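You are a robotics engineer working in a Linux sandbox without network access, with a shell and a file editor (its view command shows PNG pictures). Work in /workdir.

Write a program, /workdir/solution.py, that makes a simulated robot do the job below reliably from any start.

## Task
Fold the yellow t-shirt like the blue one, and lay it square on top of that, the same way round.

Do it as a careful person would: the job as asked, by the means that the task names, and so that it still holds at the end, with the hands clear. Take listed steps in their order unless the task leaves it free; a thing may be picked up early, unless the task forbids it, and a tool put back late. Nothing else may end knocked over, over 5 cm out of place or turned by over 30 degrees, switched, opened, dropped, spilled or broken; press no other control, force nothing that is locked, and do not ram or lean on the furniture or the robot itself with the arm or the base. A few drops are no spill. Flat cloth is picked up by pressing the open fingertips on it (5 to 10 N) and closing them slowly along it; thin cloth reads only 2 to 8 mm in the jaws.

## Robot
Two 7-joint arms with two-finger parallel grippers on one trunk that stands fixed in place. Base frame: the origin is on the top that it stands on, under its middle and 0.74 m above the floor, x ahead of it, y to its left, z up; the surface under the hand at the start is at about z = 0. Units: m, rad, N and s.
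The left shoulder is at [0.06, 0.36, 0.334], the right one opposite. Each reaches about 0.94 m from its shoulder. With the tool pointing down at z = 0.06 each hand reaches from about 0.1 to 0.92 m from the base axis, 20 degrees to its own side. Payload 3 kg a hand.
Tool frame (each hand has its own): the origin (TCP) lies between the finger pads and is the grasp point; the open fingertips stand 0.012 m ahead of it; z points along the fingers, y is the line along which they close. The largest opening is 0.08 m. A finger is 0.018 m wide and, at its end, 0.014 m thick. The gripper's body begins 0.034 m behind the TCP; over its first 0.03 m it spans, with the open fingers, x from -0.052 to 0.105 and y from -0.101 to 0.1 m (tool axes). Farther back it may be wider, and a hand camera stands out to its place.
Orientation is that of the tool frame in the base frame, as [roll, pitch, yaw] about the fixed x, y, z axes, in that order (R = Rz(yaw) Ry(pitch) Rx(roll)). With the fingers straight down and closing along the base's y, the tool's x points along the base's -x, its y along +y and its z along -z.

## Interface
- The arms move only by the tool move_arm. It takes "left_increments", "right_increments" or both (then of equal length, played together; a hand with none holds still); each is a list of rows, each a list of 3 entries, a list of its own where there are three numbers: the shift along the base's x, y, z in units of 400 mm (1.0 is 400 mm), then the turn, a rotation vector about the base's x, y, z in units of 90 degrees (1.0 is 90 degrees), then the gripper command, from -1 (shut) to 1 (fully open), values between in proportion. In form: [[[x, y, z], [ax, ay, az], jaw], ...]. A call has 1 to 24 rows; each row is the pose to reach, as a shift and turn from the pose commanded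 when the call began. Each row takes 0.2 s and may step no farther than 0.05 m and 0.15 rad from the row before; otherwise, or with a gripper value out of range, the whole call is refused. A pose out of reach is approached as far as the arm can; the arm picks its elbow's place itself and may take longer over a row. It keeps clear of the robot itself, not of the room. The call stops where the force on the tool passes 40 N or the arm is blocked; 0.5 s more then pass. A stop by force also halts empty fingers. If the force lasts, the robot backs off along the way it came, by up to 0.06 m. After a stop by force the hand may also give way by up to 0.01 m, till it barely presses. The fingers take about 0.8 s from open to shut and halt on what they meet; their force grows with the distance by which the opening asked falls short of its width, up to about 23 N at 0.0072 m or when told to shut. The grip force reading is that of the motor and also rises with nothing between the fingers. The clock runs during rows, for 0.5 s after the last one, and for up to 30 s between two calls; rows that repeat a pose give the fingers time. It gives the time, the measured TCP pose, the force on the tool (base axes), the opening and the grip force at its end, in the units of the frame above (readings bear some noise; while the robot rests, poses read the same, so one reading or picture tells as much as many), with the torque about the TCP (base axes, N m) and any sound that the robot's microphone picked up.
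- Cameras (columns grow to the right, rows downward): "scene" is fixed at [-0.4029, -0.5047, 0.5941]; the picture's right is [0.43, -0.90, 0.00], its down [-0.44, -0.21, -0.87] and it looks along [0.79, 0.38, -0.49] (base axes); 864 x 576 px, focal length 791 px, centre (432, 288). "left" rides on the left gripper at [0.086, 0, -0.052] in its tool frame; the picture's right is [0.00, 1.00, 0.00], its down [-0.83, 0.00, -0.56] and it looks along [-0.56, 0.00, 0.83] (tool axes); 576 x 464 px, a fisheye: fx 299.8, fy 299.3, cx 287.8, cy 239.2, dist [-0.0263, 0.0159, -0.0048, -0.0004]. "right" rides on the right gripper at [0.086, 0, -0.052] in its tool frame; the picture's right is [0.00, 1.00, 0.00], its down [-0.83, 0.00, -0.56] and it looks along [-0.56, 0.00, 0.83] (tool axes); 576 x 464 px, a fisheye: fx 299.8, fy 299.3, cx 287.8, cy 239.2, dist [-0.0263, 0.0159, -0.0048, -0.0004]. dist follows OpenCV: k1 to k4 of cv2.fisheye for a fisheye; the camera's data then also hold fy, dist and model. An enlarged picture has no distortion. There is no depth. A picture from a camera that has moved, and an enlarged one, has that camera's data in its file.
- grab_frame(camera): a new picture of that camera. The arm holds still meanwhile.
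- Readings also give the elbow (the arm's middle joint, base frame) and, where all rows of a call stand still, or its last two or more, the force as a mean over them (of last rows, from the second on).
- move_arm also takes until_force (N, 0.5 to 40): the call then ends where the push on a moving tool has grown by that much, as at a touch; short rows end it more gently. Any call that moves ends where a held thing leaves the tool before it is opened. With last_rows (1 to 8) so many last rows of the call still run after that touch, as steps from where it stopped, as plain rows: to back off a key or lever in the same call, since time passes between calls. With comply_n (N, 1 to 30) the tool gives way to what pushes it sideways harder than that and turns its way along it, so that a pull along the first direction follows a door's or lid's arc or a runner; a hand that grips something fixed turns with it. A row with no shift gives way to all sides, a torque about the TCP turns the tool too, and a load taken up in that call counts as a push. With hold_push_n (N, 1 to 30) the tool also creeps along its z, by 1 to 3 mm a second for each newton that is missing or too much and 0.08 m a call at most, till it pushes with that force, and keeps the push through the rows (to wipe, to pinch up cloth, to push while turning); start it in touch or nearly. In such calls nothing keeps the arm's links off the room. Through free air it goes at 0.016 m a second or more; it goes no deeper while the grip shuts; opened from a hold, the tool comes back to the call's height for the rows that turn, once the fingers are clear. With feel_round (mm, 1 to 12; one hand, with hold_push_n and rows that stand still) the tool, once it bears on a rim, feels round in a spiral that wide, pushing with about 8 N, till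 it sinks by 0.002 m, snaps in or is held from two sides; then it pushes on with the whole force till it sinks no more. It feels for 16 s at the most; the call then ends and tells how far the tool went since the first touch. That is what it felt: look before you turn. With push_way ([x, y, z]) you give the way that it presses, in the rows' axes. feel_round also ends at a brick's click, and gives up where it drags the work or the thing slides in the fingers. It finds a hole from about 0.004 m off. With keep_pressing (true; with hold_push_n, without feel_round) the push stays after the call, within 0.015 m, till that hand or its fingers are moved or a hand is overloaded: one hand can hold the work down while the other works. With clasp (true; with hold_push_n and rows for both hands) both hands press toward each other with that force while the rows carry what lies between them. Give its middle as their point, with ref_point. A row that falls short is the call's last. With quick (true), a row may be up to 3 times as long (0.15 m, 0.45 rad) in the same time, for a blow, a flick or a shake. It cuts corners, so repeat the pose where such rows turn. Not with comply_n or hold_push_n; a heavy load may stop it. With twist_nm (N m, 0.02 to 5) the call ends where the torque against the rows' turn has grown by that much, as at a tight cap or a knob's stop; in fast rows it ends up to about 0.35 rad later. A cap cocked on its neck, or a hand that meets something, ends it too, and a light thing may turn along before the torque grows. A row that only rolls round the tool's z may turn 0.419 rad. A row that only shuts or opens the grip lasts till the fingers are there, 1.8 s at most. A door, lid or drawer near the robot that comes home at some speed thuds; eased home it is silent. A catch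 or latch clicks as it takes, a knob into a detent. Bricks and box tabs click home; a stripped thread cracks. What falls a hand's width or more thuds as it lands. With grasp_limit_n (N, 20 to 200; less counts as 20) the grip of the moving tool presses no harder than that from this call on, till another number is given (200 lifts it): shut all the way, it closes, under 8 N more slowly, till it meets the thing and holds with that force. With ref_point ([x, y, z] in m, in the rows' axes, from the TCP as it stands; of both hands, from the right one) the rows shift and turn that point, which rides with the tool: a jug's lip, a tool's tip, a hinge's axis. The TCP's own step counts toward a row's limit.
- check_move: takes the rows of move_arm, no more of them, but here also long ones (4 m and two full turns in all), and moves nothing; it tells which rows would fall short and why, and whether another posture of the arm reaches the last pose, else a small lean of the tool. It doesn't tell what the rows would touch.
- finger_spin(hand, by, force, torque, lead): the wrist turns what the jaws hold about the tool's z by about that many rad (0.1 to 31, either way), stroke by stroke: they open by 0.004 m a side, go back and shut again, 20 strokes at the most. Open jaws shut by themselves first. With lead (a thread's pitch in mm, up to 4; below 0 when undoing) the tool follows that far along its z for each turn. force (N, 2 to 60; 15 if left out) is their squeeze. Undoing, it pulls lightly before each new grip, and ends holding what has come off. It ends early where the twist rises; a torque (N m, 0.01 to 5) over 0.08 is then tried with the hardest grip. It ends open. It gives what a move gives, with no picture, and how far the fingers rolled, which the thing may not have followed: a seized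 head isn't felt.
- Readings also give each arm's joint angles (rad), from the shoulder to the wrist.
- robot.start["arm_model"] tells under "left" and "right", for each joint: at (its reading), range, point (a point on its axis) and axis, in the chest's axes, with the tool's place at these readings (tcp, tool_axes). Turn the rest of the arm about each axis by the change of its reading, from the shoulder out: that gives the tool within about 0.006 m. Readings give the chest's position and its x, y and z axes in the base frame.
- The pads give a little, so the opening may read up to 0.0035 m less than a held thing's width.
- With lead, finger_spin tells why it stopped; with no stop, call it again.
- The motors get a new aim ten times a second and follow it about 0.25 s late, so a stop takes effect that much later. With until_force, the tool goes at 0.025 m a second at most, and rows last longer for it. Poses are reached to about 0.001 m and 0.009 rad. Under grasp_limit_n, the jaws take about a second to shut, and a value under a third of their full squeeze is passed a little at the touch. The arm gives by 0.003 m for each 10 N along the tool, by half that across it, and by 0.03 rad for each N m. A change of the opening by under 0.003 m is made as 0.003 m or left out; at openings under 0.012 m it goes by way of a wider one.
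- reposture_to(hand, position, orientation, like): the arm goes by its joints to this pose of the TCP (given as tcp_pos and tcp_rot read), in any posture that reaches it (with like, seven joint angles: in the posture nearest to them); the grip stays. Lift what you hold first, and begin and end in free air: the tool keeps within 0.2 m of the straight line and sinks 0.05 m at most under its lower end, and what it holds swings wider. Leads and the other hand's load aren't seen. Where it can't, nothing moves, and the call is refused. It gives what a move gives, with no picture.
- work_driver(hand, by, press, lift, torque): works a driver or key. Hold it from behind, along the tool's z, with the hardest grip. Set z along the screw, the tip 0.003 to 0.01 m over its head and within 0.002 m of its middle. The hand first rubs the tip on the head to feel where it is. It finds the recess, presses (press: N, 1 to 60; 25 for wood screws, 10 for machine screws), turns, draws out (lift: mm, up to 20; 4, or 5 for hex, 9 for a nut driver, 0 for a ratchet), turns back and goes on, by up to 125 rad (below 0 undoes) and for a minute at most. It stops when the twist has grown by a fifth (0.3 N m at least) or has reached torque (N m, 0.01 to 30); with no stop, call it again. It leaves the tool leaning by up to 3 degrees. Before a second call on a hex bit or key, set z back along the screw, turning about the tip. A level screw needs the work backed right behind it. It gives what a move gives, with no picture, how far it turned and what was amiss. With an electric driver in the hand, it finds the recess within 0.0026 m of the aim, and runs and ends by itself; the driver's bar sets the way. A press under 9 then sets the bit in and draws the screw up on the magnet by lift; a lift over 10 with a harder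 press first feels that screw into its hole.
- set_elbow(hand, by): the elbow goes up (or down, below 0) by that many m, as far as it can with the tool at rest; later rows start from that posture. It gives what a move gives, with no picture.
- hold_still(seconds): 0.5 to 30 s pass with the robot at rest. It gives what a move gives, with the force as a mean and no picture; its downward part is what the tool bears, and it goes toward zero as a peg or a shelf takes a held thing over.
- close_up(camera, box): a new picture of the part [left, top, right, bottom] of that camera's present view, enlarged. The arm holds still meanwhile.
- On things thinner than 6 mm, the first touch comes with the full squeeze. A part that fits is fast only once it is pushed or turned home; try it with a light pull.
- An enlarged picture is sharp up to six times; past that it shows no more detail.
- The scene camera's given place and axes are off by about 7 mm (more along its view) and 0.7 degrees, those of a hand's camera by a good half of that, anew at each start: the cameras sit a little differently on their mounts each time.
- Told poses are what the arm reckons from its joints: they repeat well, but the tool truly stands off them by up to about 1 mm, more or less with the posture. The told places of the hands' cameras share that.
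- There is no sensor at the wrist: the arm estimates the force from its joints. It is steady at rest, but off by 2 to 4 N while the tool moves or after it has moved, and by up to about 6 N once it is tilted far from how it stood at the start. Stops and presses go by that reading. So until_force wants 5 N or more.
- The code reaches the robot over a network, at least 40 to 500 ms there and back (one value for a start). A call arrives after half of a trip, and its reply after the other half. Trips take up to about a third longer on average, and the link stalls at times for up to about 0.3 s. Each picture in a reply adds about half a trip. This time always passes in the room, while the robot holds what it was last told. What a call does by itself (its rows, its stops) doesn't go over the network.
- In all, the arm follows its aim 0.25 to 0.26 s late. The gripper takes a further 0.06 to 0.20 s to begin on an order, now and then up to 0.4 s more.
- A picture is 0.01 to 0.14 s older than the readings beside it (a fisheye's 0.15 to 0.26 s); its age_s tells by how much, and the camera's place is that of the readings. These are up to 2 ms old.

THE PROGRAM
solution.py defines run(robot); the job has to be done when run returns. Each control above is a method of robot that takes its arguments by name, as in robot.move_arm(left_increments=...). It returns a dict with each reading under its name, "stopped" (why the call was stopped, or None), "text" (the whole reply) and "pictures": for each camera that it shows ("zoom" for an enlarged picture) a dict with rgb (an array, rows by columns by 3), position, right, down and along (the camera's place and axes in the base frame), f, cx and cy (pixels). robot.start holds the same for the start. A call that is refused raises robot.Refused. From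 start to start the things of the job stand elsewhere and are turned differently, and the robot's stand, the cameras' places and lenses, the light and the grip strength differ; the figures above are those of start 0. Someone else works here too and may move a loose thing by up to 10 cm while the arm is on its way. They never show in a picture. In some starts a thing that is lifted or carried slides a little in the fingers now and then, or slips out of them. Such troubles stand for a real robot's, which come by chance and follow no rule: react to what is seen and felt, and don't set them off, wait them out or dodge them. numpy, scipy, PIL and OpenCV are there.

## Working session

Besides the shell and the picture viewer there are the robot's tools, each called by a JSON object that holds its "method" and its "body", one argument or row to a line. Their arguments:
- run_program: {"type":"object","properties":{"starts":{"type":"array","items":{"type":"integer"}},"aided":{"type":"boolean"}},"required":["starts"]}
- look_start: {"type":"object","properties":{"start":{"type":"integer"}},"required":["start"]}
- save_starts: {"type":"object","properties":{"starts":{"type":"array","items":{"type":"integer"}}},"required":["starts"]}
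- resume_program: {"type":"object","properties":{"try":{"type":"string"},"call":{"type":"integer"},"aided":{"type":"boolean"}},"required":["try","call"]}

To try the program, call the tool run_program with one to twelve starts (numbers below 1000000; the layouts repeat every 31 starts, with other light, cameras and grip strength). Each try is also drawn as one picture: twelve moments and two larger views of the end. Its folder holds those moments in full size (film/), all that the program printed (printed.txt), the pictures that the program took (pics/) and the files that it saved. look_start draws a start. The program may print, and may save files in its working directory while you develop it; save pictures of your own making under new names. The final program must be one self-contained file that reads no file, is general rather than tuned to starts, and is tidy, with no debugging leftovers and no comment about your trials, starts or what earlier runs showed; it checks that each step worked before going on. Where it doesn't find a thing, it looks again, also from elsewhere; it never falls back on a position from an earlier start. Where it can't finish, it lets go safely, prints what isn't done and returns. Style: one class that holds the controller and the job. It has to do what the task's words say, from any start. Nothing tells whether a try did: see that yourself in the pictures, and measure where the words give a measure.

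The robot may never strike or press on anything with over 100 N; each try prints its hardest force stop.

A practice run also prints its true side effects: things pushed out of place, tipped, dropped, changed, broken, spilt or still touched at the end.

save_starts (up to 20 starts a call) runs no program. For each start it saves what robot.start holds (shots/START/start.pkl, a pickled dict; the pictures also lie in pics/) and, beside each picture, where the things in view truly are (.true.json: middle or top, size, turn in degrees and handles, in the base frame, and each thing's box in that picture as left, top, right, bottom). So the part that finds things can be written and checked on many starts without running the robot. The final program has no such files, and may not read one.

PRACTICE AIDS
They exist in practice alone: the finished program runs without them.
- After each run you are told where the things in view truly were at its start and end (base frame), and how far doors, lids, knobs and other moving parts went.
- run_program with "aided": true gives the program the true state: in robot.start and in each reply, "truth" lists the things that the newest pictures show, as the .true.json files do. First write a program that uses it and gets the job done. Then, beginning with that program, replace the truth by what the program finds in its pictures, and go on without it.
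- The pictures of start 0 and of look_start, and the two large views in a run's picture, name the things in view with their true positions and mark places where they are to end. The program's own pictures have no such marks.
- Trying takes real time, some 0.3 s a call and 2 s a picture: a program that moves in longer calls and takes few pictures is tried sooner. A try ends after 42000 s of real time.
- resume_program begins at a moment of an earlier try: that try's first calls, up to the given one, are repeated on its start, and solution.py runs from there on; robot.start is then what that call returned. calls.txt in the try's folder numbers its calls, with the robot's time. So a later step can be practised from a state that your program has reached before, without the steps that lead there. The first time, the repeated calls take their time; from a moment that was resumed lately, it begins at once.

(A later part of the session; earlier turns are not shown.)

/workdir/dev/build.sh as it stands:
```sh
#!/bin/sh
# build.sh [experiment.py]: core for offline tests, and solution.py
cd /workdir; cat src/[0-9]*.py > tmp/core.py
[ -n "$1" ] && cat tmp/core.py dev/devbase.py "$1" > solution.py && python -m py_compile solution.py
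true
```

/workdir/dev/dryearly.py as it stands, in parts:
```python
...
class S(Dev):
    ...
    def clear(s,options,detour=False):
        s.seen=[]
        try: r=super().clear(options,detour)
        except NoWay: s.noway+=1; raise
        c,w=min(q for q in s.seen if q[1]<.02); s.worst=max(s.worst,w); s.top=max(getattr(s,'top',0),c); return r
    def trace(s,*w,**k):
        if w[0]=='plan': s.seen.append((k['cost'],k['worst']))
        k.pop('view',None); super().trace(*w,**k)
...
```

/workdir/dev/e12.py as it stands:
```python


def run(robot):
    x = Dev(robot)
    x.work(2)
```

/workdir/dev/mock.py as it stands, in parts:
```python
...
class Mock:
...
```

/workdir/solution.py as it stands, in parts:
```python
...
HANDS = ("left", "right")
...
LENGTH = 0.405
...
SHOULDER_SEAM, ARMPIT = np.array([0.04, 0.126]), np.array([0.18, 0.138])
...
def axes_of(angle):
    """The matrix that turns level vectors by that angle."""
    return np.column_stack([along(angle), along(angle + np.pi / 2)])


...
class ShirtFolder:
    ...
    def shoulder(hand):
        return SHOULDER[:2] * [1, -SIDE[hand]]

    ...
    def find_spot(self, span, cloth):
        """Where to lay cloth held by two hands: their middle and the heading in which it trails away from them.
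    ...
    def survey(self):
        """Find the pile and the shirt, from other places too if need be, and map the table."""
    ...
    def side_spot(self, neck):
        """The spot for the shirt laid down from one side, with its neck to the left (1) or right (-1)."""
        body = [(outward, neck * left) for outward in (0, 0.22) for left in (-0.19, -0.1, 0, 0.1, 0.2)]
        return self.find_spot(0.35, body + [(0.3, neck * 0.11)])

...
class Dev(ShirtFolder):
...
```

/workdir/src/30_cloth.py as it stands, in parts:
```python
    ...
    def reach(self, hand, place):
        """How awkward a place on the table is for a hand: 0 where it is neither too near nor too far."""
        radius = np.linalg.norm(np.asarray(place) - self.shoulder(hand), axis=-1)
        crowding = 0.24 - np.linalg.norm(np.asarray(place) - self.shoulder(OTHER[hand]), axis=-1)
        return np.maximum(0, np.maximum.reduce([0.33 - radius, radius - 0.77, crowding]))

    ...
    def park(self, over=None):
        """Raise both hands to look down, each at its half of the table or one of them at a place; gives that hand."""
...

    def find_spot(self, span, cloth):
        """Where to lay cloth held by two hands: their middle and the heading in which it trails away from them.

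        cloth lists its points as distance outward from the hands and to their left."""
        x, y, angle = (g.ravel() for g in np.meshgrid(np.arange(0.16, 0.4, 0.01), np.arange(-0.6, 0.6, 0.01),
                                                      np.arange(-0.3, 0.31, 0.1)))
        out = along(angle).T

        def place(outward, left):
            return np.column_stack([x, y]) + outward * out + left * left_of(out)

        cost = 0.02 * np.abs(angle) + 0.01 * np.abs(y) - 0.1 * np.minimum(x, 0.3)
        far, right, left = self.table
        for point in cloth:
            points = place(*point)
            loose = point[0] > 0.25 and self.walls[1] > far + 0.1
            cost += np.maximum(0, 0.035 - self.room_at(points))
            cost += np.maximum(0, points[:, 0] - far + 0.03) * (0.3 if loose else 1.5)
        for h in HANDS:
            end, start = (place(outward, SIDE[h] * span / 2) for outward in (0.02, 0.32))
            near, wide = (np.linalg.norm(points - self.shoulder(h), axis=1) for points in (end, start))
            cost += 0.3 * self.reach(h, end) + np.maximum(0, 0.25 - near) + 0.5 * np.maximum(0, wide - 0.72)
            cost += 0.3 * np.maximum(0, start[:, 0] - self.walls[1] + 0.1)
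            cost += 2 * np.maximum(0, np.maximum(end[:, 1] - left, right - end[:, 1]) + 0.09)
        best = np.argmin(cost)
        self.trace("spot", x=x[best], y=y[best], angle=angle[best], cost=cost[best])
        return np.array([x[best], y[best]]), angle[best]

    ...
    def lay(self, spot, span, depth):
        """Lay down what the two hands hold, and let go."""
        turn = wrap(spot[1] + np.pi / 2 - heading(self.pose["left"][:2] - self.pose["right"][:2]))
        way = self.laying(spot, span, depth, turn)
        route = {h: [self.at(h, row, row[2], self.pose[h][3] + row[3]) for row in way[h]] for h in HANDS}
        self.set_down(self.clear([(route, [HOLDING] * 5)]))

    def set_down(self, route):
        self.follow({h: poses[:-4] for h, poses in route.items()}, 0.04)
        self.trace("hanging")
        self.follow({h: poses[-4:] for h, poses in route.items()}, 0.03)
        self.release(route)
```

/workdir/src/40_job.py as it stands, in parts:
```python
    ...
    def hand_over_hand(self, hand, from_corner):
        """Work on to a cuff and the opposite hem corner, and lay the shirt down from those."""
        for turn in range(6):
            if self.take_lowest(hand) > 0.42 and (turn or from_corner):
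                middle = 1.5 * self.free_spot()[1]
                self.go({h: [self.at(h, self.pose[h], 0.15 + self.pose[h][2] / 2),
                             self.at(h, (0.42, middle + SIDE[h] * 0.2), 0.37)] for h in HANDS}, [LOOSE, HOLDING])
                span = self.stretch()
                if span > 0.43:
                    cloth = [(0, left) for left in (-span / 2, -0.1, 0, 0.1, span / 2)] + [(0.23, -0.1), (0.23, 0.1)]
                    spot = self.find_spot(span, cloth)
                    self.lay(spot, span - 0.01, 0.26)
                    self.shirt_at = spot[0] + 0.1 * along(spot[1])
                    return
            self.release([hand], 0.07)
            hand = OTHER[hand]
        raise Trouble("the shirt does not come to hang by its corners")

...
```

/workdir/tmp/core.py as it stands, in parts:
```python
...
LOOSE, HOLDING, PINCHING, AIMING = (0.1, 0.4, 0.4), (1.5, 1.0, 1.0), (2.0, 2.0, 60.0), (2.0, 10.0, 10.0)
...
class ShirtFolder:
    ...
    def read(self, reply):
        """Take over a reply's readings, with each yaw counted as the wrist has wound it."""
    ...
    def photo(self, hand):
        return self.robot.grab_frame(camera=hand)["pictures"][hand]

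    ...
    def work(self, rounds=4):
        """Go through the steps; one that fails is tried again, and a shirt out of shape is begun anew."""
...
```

```bash
cd /workdir && cat > tmp/t1.py <<'EOF'
import sys, os; sys.path[:0]=['/workdir/dev','/workdir']
import numpy as np
import solution as so; from mock import Mock
from solution import *
np.set_printoptions(precision=2,suppress=True,linewidth=200)
for n in range(31):
    d=f'/workdir/tmp/dry_start{n}'; os.makedirs(d,exist_ok=True); os.chdir(d)
    x=Dev(Mock(n)); x.shot=lambda *a,**k:None; x.survey()
    span=.48
    cloth = [(0, left) for left in (-span / 2, -0.1, 0, 0.1, span / 2)] + [(0.23, -0.1), (0.23, 0.1)]
    mid,ang=x.find_spot(span,cloth)
    out=f'{n:2d} far {x.table[0]:.2f} pile {x.pile.middle} diag {mid} {ang:.1f}'
    for side in (1,-1):
        c=np.array([(LENGTH,ARMPIT[1]), (0.045,0.103), (.12,-.21)])
        fr=axes_of(ang-side*(np.pi/2+.85)).T*[[1],[side]]
        c=c@fr; c+=mid-(c[0]+c[-1])/2
        h=HANDS[int(side<0)]; sp=x.side_spot(side)
        out+=f' | neck{side} ok {int(side*sp[0][1]<.11)} sh {c[1]} r {np.linalg.norm(c[1]-x.shoulder(h)):.2f} spot {sp[0]} {sp[1]:.1f}'
    print(out)
EOF
python tmp/t1.py
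```

```text
 0 far 0.65 pile [ 0.223 -0.6  ] diag [ 0.28 -0.25] 0.3 | neck1 ok 1 sh [ 0.512 -0.137] r 0.67 spot [ 0.29 -0.08] 0.3 | neck-1 ok 1 sh [ 0.535 -0.212] r 0.50 spot [ 0.29 -0.08] 0.3
 1 far 0.52 pile [0.277 0.133] diag [ 0.26 -0.37] 0.0 | neck1 ok 1 sh [ 0.515 -0.331] r 0.83 spot [ 0.23 -0.35] 0.2 | neck-1 ok 0 sh [ 0.515 -0.409] r 0.46 spot [ 0.24 -0.38] 0.1
 2 far 0.51 pile [0.299 0.301] diag [ 0.24 -0.39] 0.0 | neck1 ok 1 sh [ 0.495 -0.351] r 0.83 spot [ 0.24 -0.38] 0.1 | neck-1 ok 0 sh [ 0.495 -0.429] r 0.44 spot [ 0.24 -0.38] 0.1
 3 far 0.51 pile [0.336 0.116] diag [ 0.25 -0.38] 0.0 | neck1 ok 1 sh [ 0.505 -0.341] r 0.83 spot [ 0.24 -0.38] 0.1 | neck-1 ok 0 sh [ 0.505 -0.419] r 0.45 spot [ 0.24 -0.38] 0.1
 4 far 0.51 pile [0.299 0.245] diag [ 0.25 -0.38] 0.0 | neck1 ok 1 sh [ 0.505 -0.341] r 0.83 spot [ 0.24 -0.38] 0.1 | neck-1 ok 0 sh [ 0.505 -0.419] r 0.45 spot [ 0.24 -0.38] 0.1
 5 far 0.51 pile [0.307 0.239] diag [ 0.24 -0.39] 0.0 | neck1 ok 1 sh [ 0.495 -0.351] r 0.83 spot [ 0.24 -0.38] 0.1 | neck-1 ok 0 sh [ 0.495 -0.429] r 0.44 spot [ 0.24 -0.38] 0.1
 6 far 0.66 pile [ 0.207 -0.15 ] diag [0.23 0.39] 0.0 | neck1 ok 0 sh [0.485 0.429] r 0.43 spot [0.27 0.39] -0.2 | neck-1 ok 1 sh [0.485 0.351] r 0.83 spot [0.27 0.39] -0.2
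 7 far 0.51 pile [0.33  0.235] diag [ 0.24 -0.39] 0.0 | neck1 ok 1 sh [ 0.495 -0.351] r 0.83 spot [ 0.22 -0.35] 0.2 | neck-1 ok 0 sh [ 0.495 -0.429] r 0.44 spot [ 0.23 -0.37] 0.1
 8 far 0.51 pile [0.26  0.117] diag [ 0.25 -0.38] 0.0 | neck1 ok 1 sh [ 0.505 -0.341] r 0.83 spot [ 0.24 -0.38] 0.1 | neck-1 ok 0 sh [ 0.505 -0.419] r 0.45 spot [ 0.24 -0.38] 0.1
 9 far 0.51 pile [0.357 0.291] diag [ 0.24 -0.39] 0.0 | neck1 ok 1 sh [ 0.495 -0.351] r 0.83 spot [ 0.22 -0.35] 0.2 | neck-1 ok 0 sh [ 0.495 -0.429] r 0.44 spot [ 0.23 -0.37] 0.1
10 far 0.66 pile [ 0.155 -0.591] diag [ 0.25 -0.37] 0.2 | neck1 ok 1 sh [ 0.492 -0.281] r 0.77 spot [ 0.27 -0.39] 0.2 | neck-1 ok 0 sh [ 0.508 -0.358] r 0.45 spot [ 0.27 -0.39] 0.2
11 far 0.65 pile [ 0.293 -0.458] diag [0.3  0.15] -0.3 | neck1 ok 1 sh [0.555 0.112] r 0.55 spot [ 0.29 -0.08] 0.3 | neck-1 ok 1 sh [0.532 0.037] r 0.62 spot [0.29 0.08] -0.3
12 far 0.66 pile [ 0.317 -0.505] diag [0.3  0.15] -0.3 | neck1 ok 1 sh [0.555 0.112] r 0.55 spot [ 0.3  -0.07] 0.3 | neck-1 ok 1 sh [0.532 0.037] r 0.62 spot [ 0.3  -0.07] 0.3
13 far 0.66 pile [ 0.302 -0.22 ] diag [0.24 0.34] 0.0 | neck1 ok 0 sh [0.495 0.379] r 0.44 spot [0.22 0.36] -0.1 | neck-1 ok 1 sh [0.495 0.301] r 0.79 spot [0.22 0.36] -0.1
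14 far 0.66 pile [ 0.279 -0.239] diag [0.24 0.39] 0.0 | neck1 ok 0 sh [0.495 0.429] r 0.44 spot [0.27 0.39] -0.2 | neck-1 ok 1 sh [0.495 0.351] r 0.83 spot [0.27 0.39] -0.2
15 far 0.52 pile [0.292 0.211] diag [ 0.25 -0.38] 0.0 | neck1 ok 1 sh [ 0.505 -0.341] r 0.83 spot [ 0.23 -0.35] 0.2 | neck-1 ok 0 sh [ 0.505 -0.419] r 0.45 spot [ 0.24 -0.38] 0.1
16 far 0.51 pile [0.321 0.323] diag [ 0.25 -0.38] 0.0 | neck1 ok 1 sh [ 0.505 -0.341] r 0.83 spot [ 0.24 -0.38] 0.1 | neck-1 ok 0 sh [ 0.505 -0.419] r 0.45 spot [ 0.24 -0.38] 0.1
17 far 0.51 pile [0.316 0.308] diag [ 0.25 -0.38] 0.0 | neck1 ok 1 sh [ 0.505 -0.341] r 0.83 spot [ 0.24 -0.38] 0.1 | neck-1 ok 0 sh [ 0.505 -0.419] r 0.45 spot [ 0.24 -0.38] 0.1
18 far 0.51 pile [0.346 0.227] diag [ 0.25 -0.38] 0.0 | neck1 ok 1 sh [ 0.505 -0.341] r 0.83 spot [ 0.23 -0.35] 0.2 | neck-1 ok 0 sh [ 0.505 -0.419] r 0.45 spot [ 0.24 -0.38] 0.1
19 far 0.60 pile [ 0.193 -0.15 ] diag [0.18 0.41] 0.0 | neck1 ok 0 sh [0.435 0.449] r 0.39 spot [0.21 0.36] -0.1 | neck-1 ok 1 sh [0.435 0.371] r 0.82 spot [0.21 0.36] -0.1
20 far 0.66 pile [ 0.254 -0.5  ] diag [0.29 0.25] -0.2 | neck1 ok 1 sh [0.548 0.238] r 0.50 spot [ 0.3  -0.07] 0.3 | neck-1 ok 1 sh [0.532 0.161] r 0.70 spot [ 0.3  -0.07] 0.3
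21 far 0.51 pile [0.217 0.157] diag [ 0.25 -0.38] 0.0 | neck1 ok 1 sh [ 0.505 -0.341] r 0.83 spot [ 0.24 -0.38] 0.1 | neck-1 ok 0 sh [ 0.505 -0.419] r 0.45 spot [ 0.24 -0.38] 0.1
22 far 0.51 pile [0.278 0.235] diag [ 0.24 -0.39] 0.0 | neck1 ok 1 sh [ 0.495 -0.351] r 0.83 spot [ 0.22 -0.35] 0.2 | neck-1 ok 0 sh [ 0.495 -0.429] r 0.44 spot [ 0.23 -0.37] 0.1
23 far 0.51 pile [0.247 0.168] diag [ 0.25 -0.38] 0.0 | neck1 ok 1 sh [ 0.505 -0.341] r 0.83 spot [ 0.24 -0.38] 0.1 | neck-1 ok 0 sh [ 0.505 -0.419] r 0.45 spot [ 0.24 -0.38] 0.1
24 far 0.52 pile [0.305 0.183] diag [ 0.25 -0.38] 0.0 | neck1 ok 1 sh [ 0.505 -0.341] r 0.83 spot [ 0.23 -0.35] 0.2 | neck-1 ok 0 sh [ 0.505 -0.419] r 0.45 spot [ 0.24 -0.38] 0.1
25 far 0.47 pile [0.221 0.167] diag [ 0.21 -0.41] 0.0 | neck1 ok 1 sh [ 0.465 -0.371] r 0.84 spot [ 0.2  -0.41] 0.1 | neck-1 ok 0 sh [ 0.465 -0.449] r 0.41 spot [ 0.21 -0.37] 0.0
26 far 0.66 pile [ 0.315 -0.33 ] diag [0.24 0.34] 0.0 | neck1 ok 1 sh [0.495 0.379] r 0.44 spot [0.29 0.08] -0.3 | neck-1 ok 1 sh [0.495 0.301] r 0.79 spot [0.3  0.07] -0.3
27 far 0.51 pile [0.277 0.176] diag [ 0.25 -0.38] 0.0 | neck1 ok 1 sh [ 0.505 -0.341] r 0.83 spot [ 0.24 -0.38] 0.1 | neck-1 ok 0 sh [ 0.505 -0.419] r 0.45 spot [ 0.24 -0.38] 0.1
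28 far 0.66 pile [ 0.283 -0.539] diag [ 0.3  -0.15] 0.3 | neck1 ok 1 sh [ 0.532 -0.037] r 0.62 spot [ 0.3  -0.07] 0.3 | neck-1 ok 1 sh [ 0.555 -0.112] r 0.55 spot [ 0.3  -0.07] 0.3
29 far 0.51 pile [0.232 0.071] diag [ 0.25 -0.38] 0.0 | neck1 ok 1 sh [ 0.505 -0.341] r 0.83 spot [ 0.24 -0.38] 0.1 | neck-1 ok 0 sh [ 0.505 -0.419] r 0.45 spot [ 0.24 -0.38] 0.1
30 far 0.51 pile [0.355 0.297] diag [ 0.25 -0.38] 0.0 | neck1 ok 1 sh [ 0.505 -0.341] r 0.83 spot [ 0.24 -0.38] 0.1 | neck-1 ok 0 sh [ 0.505 -0.419] r 0.45 spot [ 0.24 -0.38] 0.1
```

```bash
cd /workdir && python - <<'EOF'
import re
p='src/30_cloth.py'; s=open(p).read()
s=s.replace('''    def find_spot(self, span, cloth):
        """Where to lay cloth held by two hands: their middle and the heading in which it trails away from them.

        cloth lists its points as distance outward from the hands and to their left."""''','''    def find_spot(self, span, cloth, wanted=()):
        """Where to lay cloth held by two hands: their middle and the heading in which it trails away from them.

        cloth lists its points, and wanted those that both hands should reach, as distance outward and to the left."""''')
s=s.replace('''            cost += 2 * np.maximum(0, np.maximum(end[:, 1] - left, right - end[:, 1]) + 0.09)
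''','''            cost += 2 * np.maximum(0, np.maximum(end[:, 1] - left, right - end[:, 1]) + 0.09)
            cost += sum(0.4 * self.reach(h, place(*point)) for point in wanted)
''')
open(p,'w').write(s)
p='src/40_job.py'; s=open(p).read()
s=s.replace("spot = self.find_spot(span, cloth)\n","spot = self.find_spot(span, cloth, [(0.26, 0)])\n")
open(p,'w').write(s)
EOF
dev/build.sh dev/e12.py; sed -i 's/x.find_spot(span,cloth)/x.find_spot(span,cloth,[(.26,0)])/' tmp/t1.py; python tmp/t1.py | cut -c1-130
(timeout 560 python dev/dryearly.py $(seq 0 2 30) > tmp/a.txt 2>&1 & timeout 560 python dev/dryearly.py $(seq 1 2 30) > tmp/b.txt 2>&1; wait); cat tmp/a.txt tmp/b.txt
```

```text
 0 far 0.65 pile [ 0.223 -0.6  ] diag [ 0.28 -0.25] 0.3 | neck1 ok 1 sh [ 0.512 -0.137] r 0.67 spot [ 0.29 -0.08] 0.3 | neck-1 ok 
 1 far 0.52 pile [0.277 0.133] diag [ 0.24 -0.33] 0.3 | neck1 ok 1 sh [ 0.472 -0.217] r 0.71 spot [ 0.23 -0.35] 0.2 | neck-1 ok 0 
 2 far 0.51 pile [0.299 0.301] diag [ 0.22 -0.36] 0.3 | neck1 ok 1 sh [ 0.452 -0.247] r 0.72 spot [ 0.24 -0.38] 0.1 | neck-1 ok 0 
 3 far 0.51 pile [0.336 0.116] diag [ 0.23 -0.34] 0.3 | neck1 ok 1 sh [ 0.462 -0.227] r 0.71 spot [ 0.24 -0.38] 0.1 | neck-1 ok 0 
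 4 far 0.51 pile [0.299 0.245] diag [ 0.23 -0.34] 0.3 | neck1 ok 1 sh [ 0.462 -0.227] r 0.71 spot [ 0.24 -0.38] 0.1 | neck-1 ok 0 
 5 far 0.51 pile [0.307 0.239] diag [ 0.22 -0.36] 0.3 | neck1 ok 1 sh [ 0.452 -0.247] r 0.72 spot [ 0.24 -0.38] 0.1 | neck-1 ok 0 
 6 far 0.66 pile [ 0.207 -0.15 ] diag [0.2  0.37] -0.3 | neck1 ok 0 sh [0.455 0.332] r 0.40 spot [0.27 0.39] -0.2 | neck-1 ok 1 sh
 7 far 0.51 pile [0.33  0.235] diag [ 0.22 -0.36] 0.3 | neck1 ok 1 sh [ 0.452 -0.247] r 0.72 spot [ 0.22 -0.35] 0.2 | neck-1 ok 0 
 8 far 0.51 pile [0.26  0.117] diag [ 0.23 -0.34] 0.3 | neck1 ok 1 sh [ 0.462 -0.227] r 0.71 spot [ 0.24 -0.38] 0.1 | neck-1 ok 0 
 9 far 0.51 pile [0.357 0.291] diag [ 0.22 -0.36] 0.3 | neck1 ok 1 sh [ 0.452 -0.247] r 0.72 spot [ 0.22 -0.35] 0.2 | neck-1 ok 0 
10 far 0.66 pile [ 0.155 -0.591] diag [ 0.23 -0.36] 0.3 | neck1 ok 1 sh [ 0.462 -0.247] r 0.73 spot [ 0.27 -0.39] 0.2 | neck-1 ok 
11 far 0.65 pile [ 0.293 -0.458] diag [0.3  0.15] -0.3 | neck1 ok 1 sh [0.555 0.112] r 0.55 spot [ 0.29 -0.08] 0.3 | neck-1 ok 1 s
12 far 0.66 pile [ 0.317 -0.505] diag [0.3  0.15] -0.3 | neck1 ok 1 sh [0.555 0.112] r 0.55 spot [ 0.3  -0.07] 0.3 | neck-1 ok 1 s
13 far 0.66 pile [ 0.302 -0.22 ] diag [0.2  0.35] -0.2 | neck1 ok 0 sh [0.458 0.338] r 0.40 spot [0.22 0.36] -0.1 | neck-1 ok 1 sh
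14 far 0.66 pile [ 0.279 -0.239] diag [0.2  0.37] -0.3 | neck1 ok 0 sh [0.455 0.332] r 0.40 spot [0.27 0.39] -0.2 | neck-1 ok 1 sh
15 far 0.52 pile [0.292 0.211] diag [ 0.23 -0.34] 0.3 | neck1 ok 1 sh [ 0.462 -0.227] r 0.71 spot [ 0.23 -0.35] 0.2 | neck-1 ok 0 
16 far 0.51 pile [0.321 0.323] diag [ 0.23 -0.34] 0.3 | neck1 ok 1 sh [ 0.462 -0.227] r 0.71 spot [ 0.24 -0.38] 0.1 | neck-1 ok 0 
17 far 0.51 pile [0.316 0.308] diag [ 0.23 -0.34] 0.3 | neck1 ok 1 sh [ 0.462 -0.227] r 0.71 spot [ 0.24 -0.38] 0.1 | neck-1 ok 0 
18 far 0.51 pile [0.346 0.227] diag [ 0.23 -0.34] 0.3 | neck1 ok 1 sh [ 0.462 -0.227] r 0.71 spot [ 0.23 -0.35] 0.2 | neck-1 ok 0 
19 far 0.60 pile [ 0.193 -0.15 ] diag [0.16 0.37] -0.2 | neck1 ok 0 sh [0.418 0.358] r 0.36 spot [0.21 0.36] -0.1 | neck-1 ok 1 sh
20 far 0.66 pile [ 0.254 -0.5  ] diag [0.29 0.25] -0.2 | neck1 ok 1 sh [0.548 0.238] r 0.50 spot [ 0.3  -0.07] 0.3 | neck-1 ok 1 s
21 far 0.51 pile [0.217 0.157] diag [ 0.23 -0.34] 0.3 | neck1 ok 1 sh [ 0.462 -0.227] r 0.71 spot [ 0.24 -0.38] 0.1 | neck-1 ok 0 
22 far 0.51 pile [0.278 0.235] diag [ 0.22 -0.36] 0.3 | neck1 ok 1 sh [ 0.452 -0.247] r 0.72 spot [ 0.22 -0.35] 0.2 | neck-1 ok 0 
23 far 0.51 pile [0.247 0.168] diag [ 0.23 -0.34] 0.3 | neck1 ok 1 sh [ 0.462 -0.227] r 0.71 spot [ 0.24 -0.38] 0.1 | neck-1 ok 0 
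24 far 0.52 pile [0.305 0.183] diag [ 0.23 -0.34] 0.3 | neck1 ok 1 sh [ 0.462 -0.227] r 0.71 spot [ 0.23 -0.35] 0.2 | neck-1 ok 0 
25 far 0.47 pile [0.221 0.167] diag [ 0.19 -0.37] 0.3 | neck1 ok 1 sh [ 0.422 -0.257] r 0.72 spot [ 0.2  -0.41] 0.1 | neck-1 ok 0 
26 far 0.66 pile [ 0.315 -0.33 ] diag [0.2  0.35] -0.2 | neck1 ok 1 sh [0.458 0.338] r 0.40 spot [0.29 0.08] -0.3 | neck-1 ok 1 sh
27 far 0.51 pile [0.277 0.176] diag [ 0.23 -0.34] 0.3 | neck1 ok 1 sh [ 0.462 -0.227] r 0.71 spot [ 0.24 -0.38] 0.1 | neck-1 ok 0 
28 far 0.66 pile [ 0.283 -0.539] diag [ 0.3  -0.15] 0.3 | neck1 ok 1 sh [ 0.532 -0.037] r 0.62 spot [ 0.3  -0.07] 0.3 | neck-1 ok 
29 far 0.51 pile [0.232 0.071] diag [ 0.23 -0.34] 0.3 | neck1 ok 1 sh [ 0.462 -0.227] r 0.71 spot [ 0.24 -0.38] 0.1 | neck-1 ok 0 
30 far 0.51 pile [0.355 0.297] diag [ 0.23 -0.34] 0.3 | neck1 ok 1 sh [ 0.462 -0.227] r 0.71 spot [ 0.24 -0.38] 0.1 | neck-1 ok 0 
 0 | shake cost 0.1 worst 1 noway 0 2s | open1 cost 0.4 worst 1 noway 0 2s | open-1 cost 0.2 worst 0 noway 0 3s
 2 | shake cost 0.1 worst 1 noway 0 1s | open1 cost 0.3 worst 1 noway 0 3s | open-1 cost 1.7 worst 4 noway 0 1s FAIL (flip)
 4 | shake cost 0.1 worst 1 noway 0 1s | open1 cost 0.3 worst 1 noway 0 3s | open-1 cost 1.1 worst 5 noway 0 1s FAIL (flip)
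 6 | shake cost 0.1 worst 1 noway 0 1s | open1 cost 2.0 worst 4 noway 0 1s FAIL (flip) | open-1 cost 0.5 worst 3 noway 0 3s
 8 | shake cost 0.1 worst 0 noway 0 1s | open1 cost 0.3 worst 1 noway 0 3s | open-1 cost 1.0 worst 5 noway 0 1s FAIL (flip)
10 | shake cost 0.5 worst 2 noway 0 2s | open1 cost 0.2 worst 1 noway 0 3s | open-1 cost 1.5 worst 4 noway 0 1s FAIL (flip)
12 | shake cost 0.7 worst 3 noway 0 2s | open1 cost 0.2 worst 1 noway 0 2s | open-1 cost 0.3 worst 2 noway 0 2s
14 | shake cost 0.3 worst 3 noway 0 2s | open1 cost 2.3 worst 4 noway 0 1s FAIL (flip) | open-1 cost 0.3 worst 2 noway 0 3s
16 | shake cost 0.1 worst 1 noway 0 2s | open1 cost 0.3 worst 1 noway 0 3s | open-1 cost 1.2 worst 4 noway 0 1s FAIL (flip)
18 | shake cost 0.1 worst 0 noway 0 1s | open1 cost 0.3 worst 1 noway 0 2s | open-1 cost 1.0 worst 5 noway 0 1s FAIL (flip)
20 | shake cost 0.2 worst 1 noway 0 1s | open1 cost 0.2 worst 0 noway 0 3s | open-1 cost 0.7 worst 3 noway 0 3s
22 | shake cost 0.1 worst 1 noway 0 2s | open1 cost 0.4 worst 2 noway 0 3s | open-1 cost 2.0 worst 4 noway 0 1s FAIL (flip)
24 | shake cost 0.1 worst 1 noway 0 1s | open1 cost 0.4 worst 3 noway 0 3s | open-1 cost 1.4 worst 3 noway 0 1s FAIL (flip)
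26 | shake cost 5.1 worst 8 noway 0 2s | open1 cost 0.2 worst 2 noway 0 3s | open-1 cost 1.2 worst 2 noway 0 3s
28 | shake cost 0.9 worst 1 noway 0 2s | open1 cost 0.2 worst 1 noway 0 2s | open-1 cost 0.3 worst 1 noway 0 3s
30 | shake cost 0.1 worst 1 noway 0 1s | open1 cost 0.5 worst 3 noway 0 3s | open-1 cost 3.8 worst 13 noway 0 1s FAIL (flip)
 1 | shake cost 0.1 worst 1 noway 0 1s | open1 cost 0.3 worst 2 noway 0 3s | open-1 cost 1.7 worst 8 noway 0 1s FAIL (flip)
 3 | shake cost 0.2 worst 2 noway 0 2s | open1 cost 0.3 worst 3 noway 0 3s | open-1 cost 1.2 worst 4 noway 0 1s FAIL (flip)
 5 | shake cost 0.1 worst 1 noway 0 1s | open1 cost 0.3 worst 1 noway 0 3s | open-1 cost 1.6 worst 4 noway 0 1s FAIL (flip)
 7 | shake cost 0.1 worst 1 noway 0 1s | open1 cost 0.3 worst 1 noway 0 2s | open-1 cost 1.6 worst 3 noway 0 1s FAIL (flip)
 9 | shake cost 0.1 worst 1 noway 0 1s | open1 cost 0.3 worst 1 noway 0 2s | open-1 cost 1.6 worst 3 noway 0 1s FAIL (flip)
11 | shake cost 0.9 worst 3 noway 0 2s | open1 cost 0.4 worst 2 noway 0 2s | open-1 cost 0.2 worst 1 noway 0 3s
13 | shake cost 0.2 worst 2 noway 0 1s | open1 cost 1.2 worst 5 noway 0 1s FAIL (flip) | open-1 cost 1.1 worst 3 noway 0 3s
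15 | shake cost 0.1 worst 1 noway 0 1s | open1 cost 0.4 worst 3 noway 0 3s | open-1 cost 1.2 worst 5 noway 0 1s FAIL (flip)
17 | shake cost 0.1 worst 0 noway 0 1s | open1 cost 0.3 worst 1 noway 0 3s | open-1 cost 1.0 worst 5 noway 0 1s FAIL (flip)
19 | shake cost 0.3 worst 4 noway 0 2s | open1 cost 1.9 worst 4 noway 0 1s FAIL (flip) | open-1 cost 1.4 worst 3 noway 0 3s
21 | shake cost 0.1 worst 0 noway 0 1s | open1 cost 0.3 worst 1 noway 0 3s | open-1 cost 1.0 worst 5 noway 0 1s FAIL (flip)
23 | shake cost 2.0 worst 11 noway 0 2s | open1 cost 0.4 worst 3 noway 0 3s | open-1 cost 3.8 worst 12 noway 0 1s FAIL (flip)
25 | shake cost 0.1 worst 1 noway 0 2s | open1 cost 0.4 worst 2 noway 0 3s | open-1 cost 2.6 worst 7 noway 0 1s FAIL (flip)
27 | shake cost 0.1 worst 1 noway 0 1s | open1 cost 0.7 worst 6 noway 0 3s | open-1 cost 3.8 worst 12 noway 0 1s FAIL (flip)
29 | shake cost 0.1 worst 1 noway 1 1s FAIL no clear way for the arms
```

```bash
cd /workdir && cut -c1-380 tmp/dry_start29/log.txt | tail -14
```

```text
  29.8     1 press z=[15.42] push=[7.74]
  31.7     1 pinched l:[ 0.41   0.09   0.12  -1.194 -0.     0.   ] F[0, 0, 0] w=0.004 q=[0.5, 0.1, 0.1, 2.6, -0.0, 0.4, -0.5] r:[ 0.355 -0.192  0.015  1.177  0.108 -0.   ] F[0, 0, np.float64(7.739999868678283)] w=0.004 q=[0.8, 0.3, -0.2, 2.8, 0.1, 0.1, -0.7]
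  32.6     1 plan cost=0.056 worst=0.0
  35.9     1 state l:[ 0.4    0.14   0.34  -1.571 -0.3    0.   ] F[0, 0, 0] w=0.004 q=[0.6, -0.5, -0.1, 2.6, 0.3, 0.9, -1.2] r:[ 0.38  -0.16   0.55   1.177 -0.008  0.011] F[0, 0, 0] w=0.004 q=[0.9, -0.5, -0.2, 2.0, -0.1, 1.6, -0.5] length=0.45
  35.9     1 plan cost=0.036 worst=0.0
  39.2     1 tip
  39.2     1 plan cost=0.024 worst=0.0
  44.1     1 press z=[13.2] push=[14.4]
  45.2     1 press z=[15.42] push=[7.74]
  47.1     1 pinched l:[ 0.359 -0.126  0.015 -1.173 -0.    -0.   ] F[0, 0, np.float64(7.739999998155046)] w=0.004 q=[0.8, 0.6, 0.2, 2.1, -0.3, 0.4, 0.0] r:[ 0.41  -0.41   0.24   1.177 -0.    -0.   ] F[0, 0, 0] w=0.004 q=[0.6, -0.6, -0.7, 2.8, -0.5, 0.9, -0.9]
  47.1     1 plan cost=0.032 worst=0.0
  52.1     1 state l:[ 0.42   0.12   0.37  -1.173 -0.     0.   ] F[0, 0, 0] w=0.004 q=[0.5, -0.4, 0.1, 2.4, 0.0, 1.2, -0.6] r:[ 0.42  -0.44   0.37   1.177  0.    -0.   ] F[0, 0, 0] w=0.004 q=[0.5, -0.7, -0.6, 2.5, -0.4, 1.3, -1.0] span=0.56
  52.1     1   faults [(3, 'r.lag', 0.006)] {'left': [[0.45, -0.03, 0.33, -0.87, 0.0, 0.0], [0.18, -0.11, 0.02, -0.87, 0.0, 0.0]], 'right': [[0.59, -0.48, 0.33, 1.48, 0.0, 0.01], [0.32, -0.56, 0.02, 1.48, -0.02, 0.03]]}
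  52.1     1 plan cost=5.79 worst=0.025
```

```bash
cd /workdir && python - <<'EOF'
p='src/30_cloth.py'; s=open(p).read()
s=s.replace("self.set_down(self.clear([(route, [HOLDING] * 5)]))","self.set_down(self.clear([(route, [stiffness] * 5) for stiffness in (HOLDING, LOOSE)]))")
open(p,'w').write(s)
EOF
cat > dev/e12.py <<'EOF'


class Enough(Exception):
    pass


class Timed(Dev):
    def shake_out(self):
        if self.state['time'] > 230:
            raise Enough
        super().shake_out()


def run(robot):
    x = Timed(robot)
    try:
        x.work(3)
    except Enough:
        x.trace('enough')
    x.park()
    for h in HANDS:
        x.photo(h)
EOF
dev/build.sh dev/e12.py; python dev/dryearly.py 29
```

```text
29 | shake cost 0.1 worst 1 noway 0 2s | open1 cost 0.4 worst 3 noway 0 3s | open-1 cost 1.2 worst 3 noway 0 1s FAIL (flip)
```

{"method": "run_program", "body": {
  "starts": [17,8,0,28,14,26],
  "aided": true
}}

```text
start 17: the program ran to its end; ended at 719 s after 259 calls; force stops 2, the hardest at 64 N; side effects: none; picture: runs/021_start17/film.png
truly, at the start (base frame, m): yellow t-shirt middle [0.283, -0.086, 0.022], its own corners (two of the hem, then the upper outer ends) [[0.33, -0.056, 0.003], [0.28, -0.092, 0.002], [0.242, -0.029, 0.001], [0.342, -0.194, 0.002]], the middle of its top edge [0.242, -0.127, 0.002], 22% lying open; folded blue t-shirt middle [0.31, 0.314, 0.031], turned 100.0 degrees; folded white t-shirt middle [0.3, 0.302, 0.01], turned 98.0 degrees
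truly, at the end (base frame, m): yellow t-shirt middle [0.346, -0.348, 0.01], its own corners (two of the hem, then the upper outer ends) [[0.414, -0.558, 0.012], [0.312, -0.562, 0.008], [0.379, -0.222, 0.005], [0.353, -0.218, 0.021]], the middle of its top edge [0.32, -0.177, 0.002], 46% lying open

start 8: the program ran to its end; ended at 339 s after 140 calls; force stops 3, the hardest at 80 N; side effects: none; picture: runs/021_start8/film.png
truly, at the start (base frame, m): yellow t-shirt middle [0.235, -0.119, 0.022], its own corners (two of the hem, then the upper outer ends) [[0.289, -0.106, 0.003], [0.23, -0.124, 0.002], [0.215, -0.052, 0.001], [0.256, -0.24, 0.001]], the middle of its top edge [0.183, -0.144, 0.002], 22% lying open
truly, at the end (base frame, m): yellow t-shirt middle [0.28, -0.133, 0.016], its own corners (two of the hem, then the upper outer ends) [[0.314, -0.232, 0.016], [0.253, -0.232, 0.009], [0.338, -0.162, 0.016], [0.365, -0.049, 0.031]], the middle of its top edge [0.318, -0.243, 0.019], 25% lying open

start 0: the program ran to its end; ended at 594 s after 221 calls; force stops 5, the hardest at 58 N; side effects: none; picture: runs/021_start0/film.png
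truly, at the start (base frame, m): yellow t-shirt middle [0.261, -0.151, 0.022], its own corners (two of the hem, then the upper outer ends) [[0.22, -0.189, 0.003], [0.263, -0.144, 0.002], [0.311, -0.2, 0.001], [0.184, -0.055, 0.002]], the middle of its top edge [0.294, -0.104, 0.002], 22% lying open; folded blue t-shirt middle [0.232, -0.598, 0.031], turned -87.0 degrees; folded white t-shirt middle [0.244, -0.592, 0.01], turned -89.0 degrees
truly, at the end (base frame, m): yellow t-shirt middle [0.39, -0.027, 0.023], its own corners (two of the hem, then the upper outer ends) [[0.389, 0.044, 0.02], [0.284, 0.057, 0.002], [0.357, 0.02, 0.007], [0.566, -0.069, 0.008]], the middle of its top edge [0.394, -0.12, 0.002], 31% lying open

start 28: the program ran to its end; ended at 600 s after 207 calls; force stops 1, the hardest at 52 N; side effects: none; picture: runs/021_start28/film.png
truly, at the start (base frame, m): yellow t-shirt middle [0.198, -0.153, 0.022], its own corners (two of the hem, then the upper outer ends) [[0.143, -0.161, 0.003], [0.203, -0.149, 0.002], [0.212, -0.222, 0.001], [0.188, -0.031, 0.002]], the middle of its top edge [0.252, -0.133, 0.002], 22% lying open; folded blue t-shirt middle [0.287, -0.544, 0.031], turned -105.0 degrees; folded white t-shirt middle [0.296, -0.544, 0.01], turned -107.0 degrees
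truly, at the end (base frame, m): yellow t-shirt middle [0.365, -0.033, 0.016], its own corners (two of the hem, then the upper outer ends) [[0.383, -0.262, 0.006], [0.442, -0.208, 0.012], [0.395, 0.115, 0.002], [0.348, 0.025, 0.02]], the middle of its top edge [0.331, 0.155, 0.008], 35% lying open

start 14: the program ran to its end; ended at 258 s after 118 calls; force stops 0; side effects: none; picture: runs/021_start14/film.png
truly, at the start (base frame, m): yellow t-shirt middle [0.194, 0.1, 0.022], its own corners (two of the hem, then the upper outer ends) [[0.144, 0.076, 0.003], [0.198, 0.106, 0.002], [0.228, 0.039, 0.001], [0.148, 0.214, 0.002]], the middle of its top edge [0.239, 0.136, 0.002], 22% lying open; wooden peg middle [0.516, 0.64, 0.012], turned -87.0 degrees; wooden peg middle [0.54, 0.64, 0.012], turned 88.0 degrees; peg tin middle [0.54, 0.64, 0.018], turned -90.0 degrees; wooden peg middle [0.563, 0.64, 0.012], turned -92.0 degrees
truly, at the end (base frame, m): yellow t-shirt middle [0.291, 0.368, 0.009], its own corners (two of the hem, then the upper outer ends) [[0.167, 0.129, 0.003], [0.351, 0.24, 0.002], [0.33, 0.571, 0.007], [0.462, 0.299, 0.007]], the middle of its top edge [0.337, 0.524, 0.006], 49% lying open

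start 26: the program ran to its end; ended at 441 s after 169 calls; force stops 0; side effects: none; picture: runs/021_start26/film.png
truly, at the start (base frame, m): yellow t-shirt middle [0.204, 0.033, 0.022], its own corners (two of the hem, then the upper outer ends) [[0.149, 0.028, 0.003], [0.21, 0.037, 0.002], [0.214, -0.037, 0.001], [0.202, 0.156, 0.002]], the middle of its top edge [0.259, 0.05, 0.002], 22% lying open; folded blue t-shirt middle [0.314, -0.33, 0.031], turned -73.0 degrees; folded white t-shirt middle [0.324, -0.319, 0.01], turned -76.0 degrees; wooden peg middle [0.516, 0.54, 0.012], turned -87.0 degrees; wooden peg middle [0.563, 0.54, 0.012], turned -92.0 degrees; wooden peg middle [0.54, 0.54, 0.012], turned 88.0 degrees; peg tin middle [0.54, 0.54, 0.018], turned -90.0 degrees
truly, at the end (base frame, m): yellow t-shirt middle [0.369, 0.016, 0.014], its own corners (two of the hem, then the upper outer ends) [[0.433, 0.204, 0.007], [0.413, 0.226, 0.004], [0.394, -0.099, 0.001], [0.398, -0.037, 0.006]], the middle of its top edge [0.271, -0.154, 0.002], 39% lying open
```

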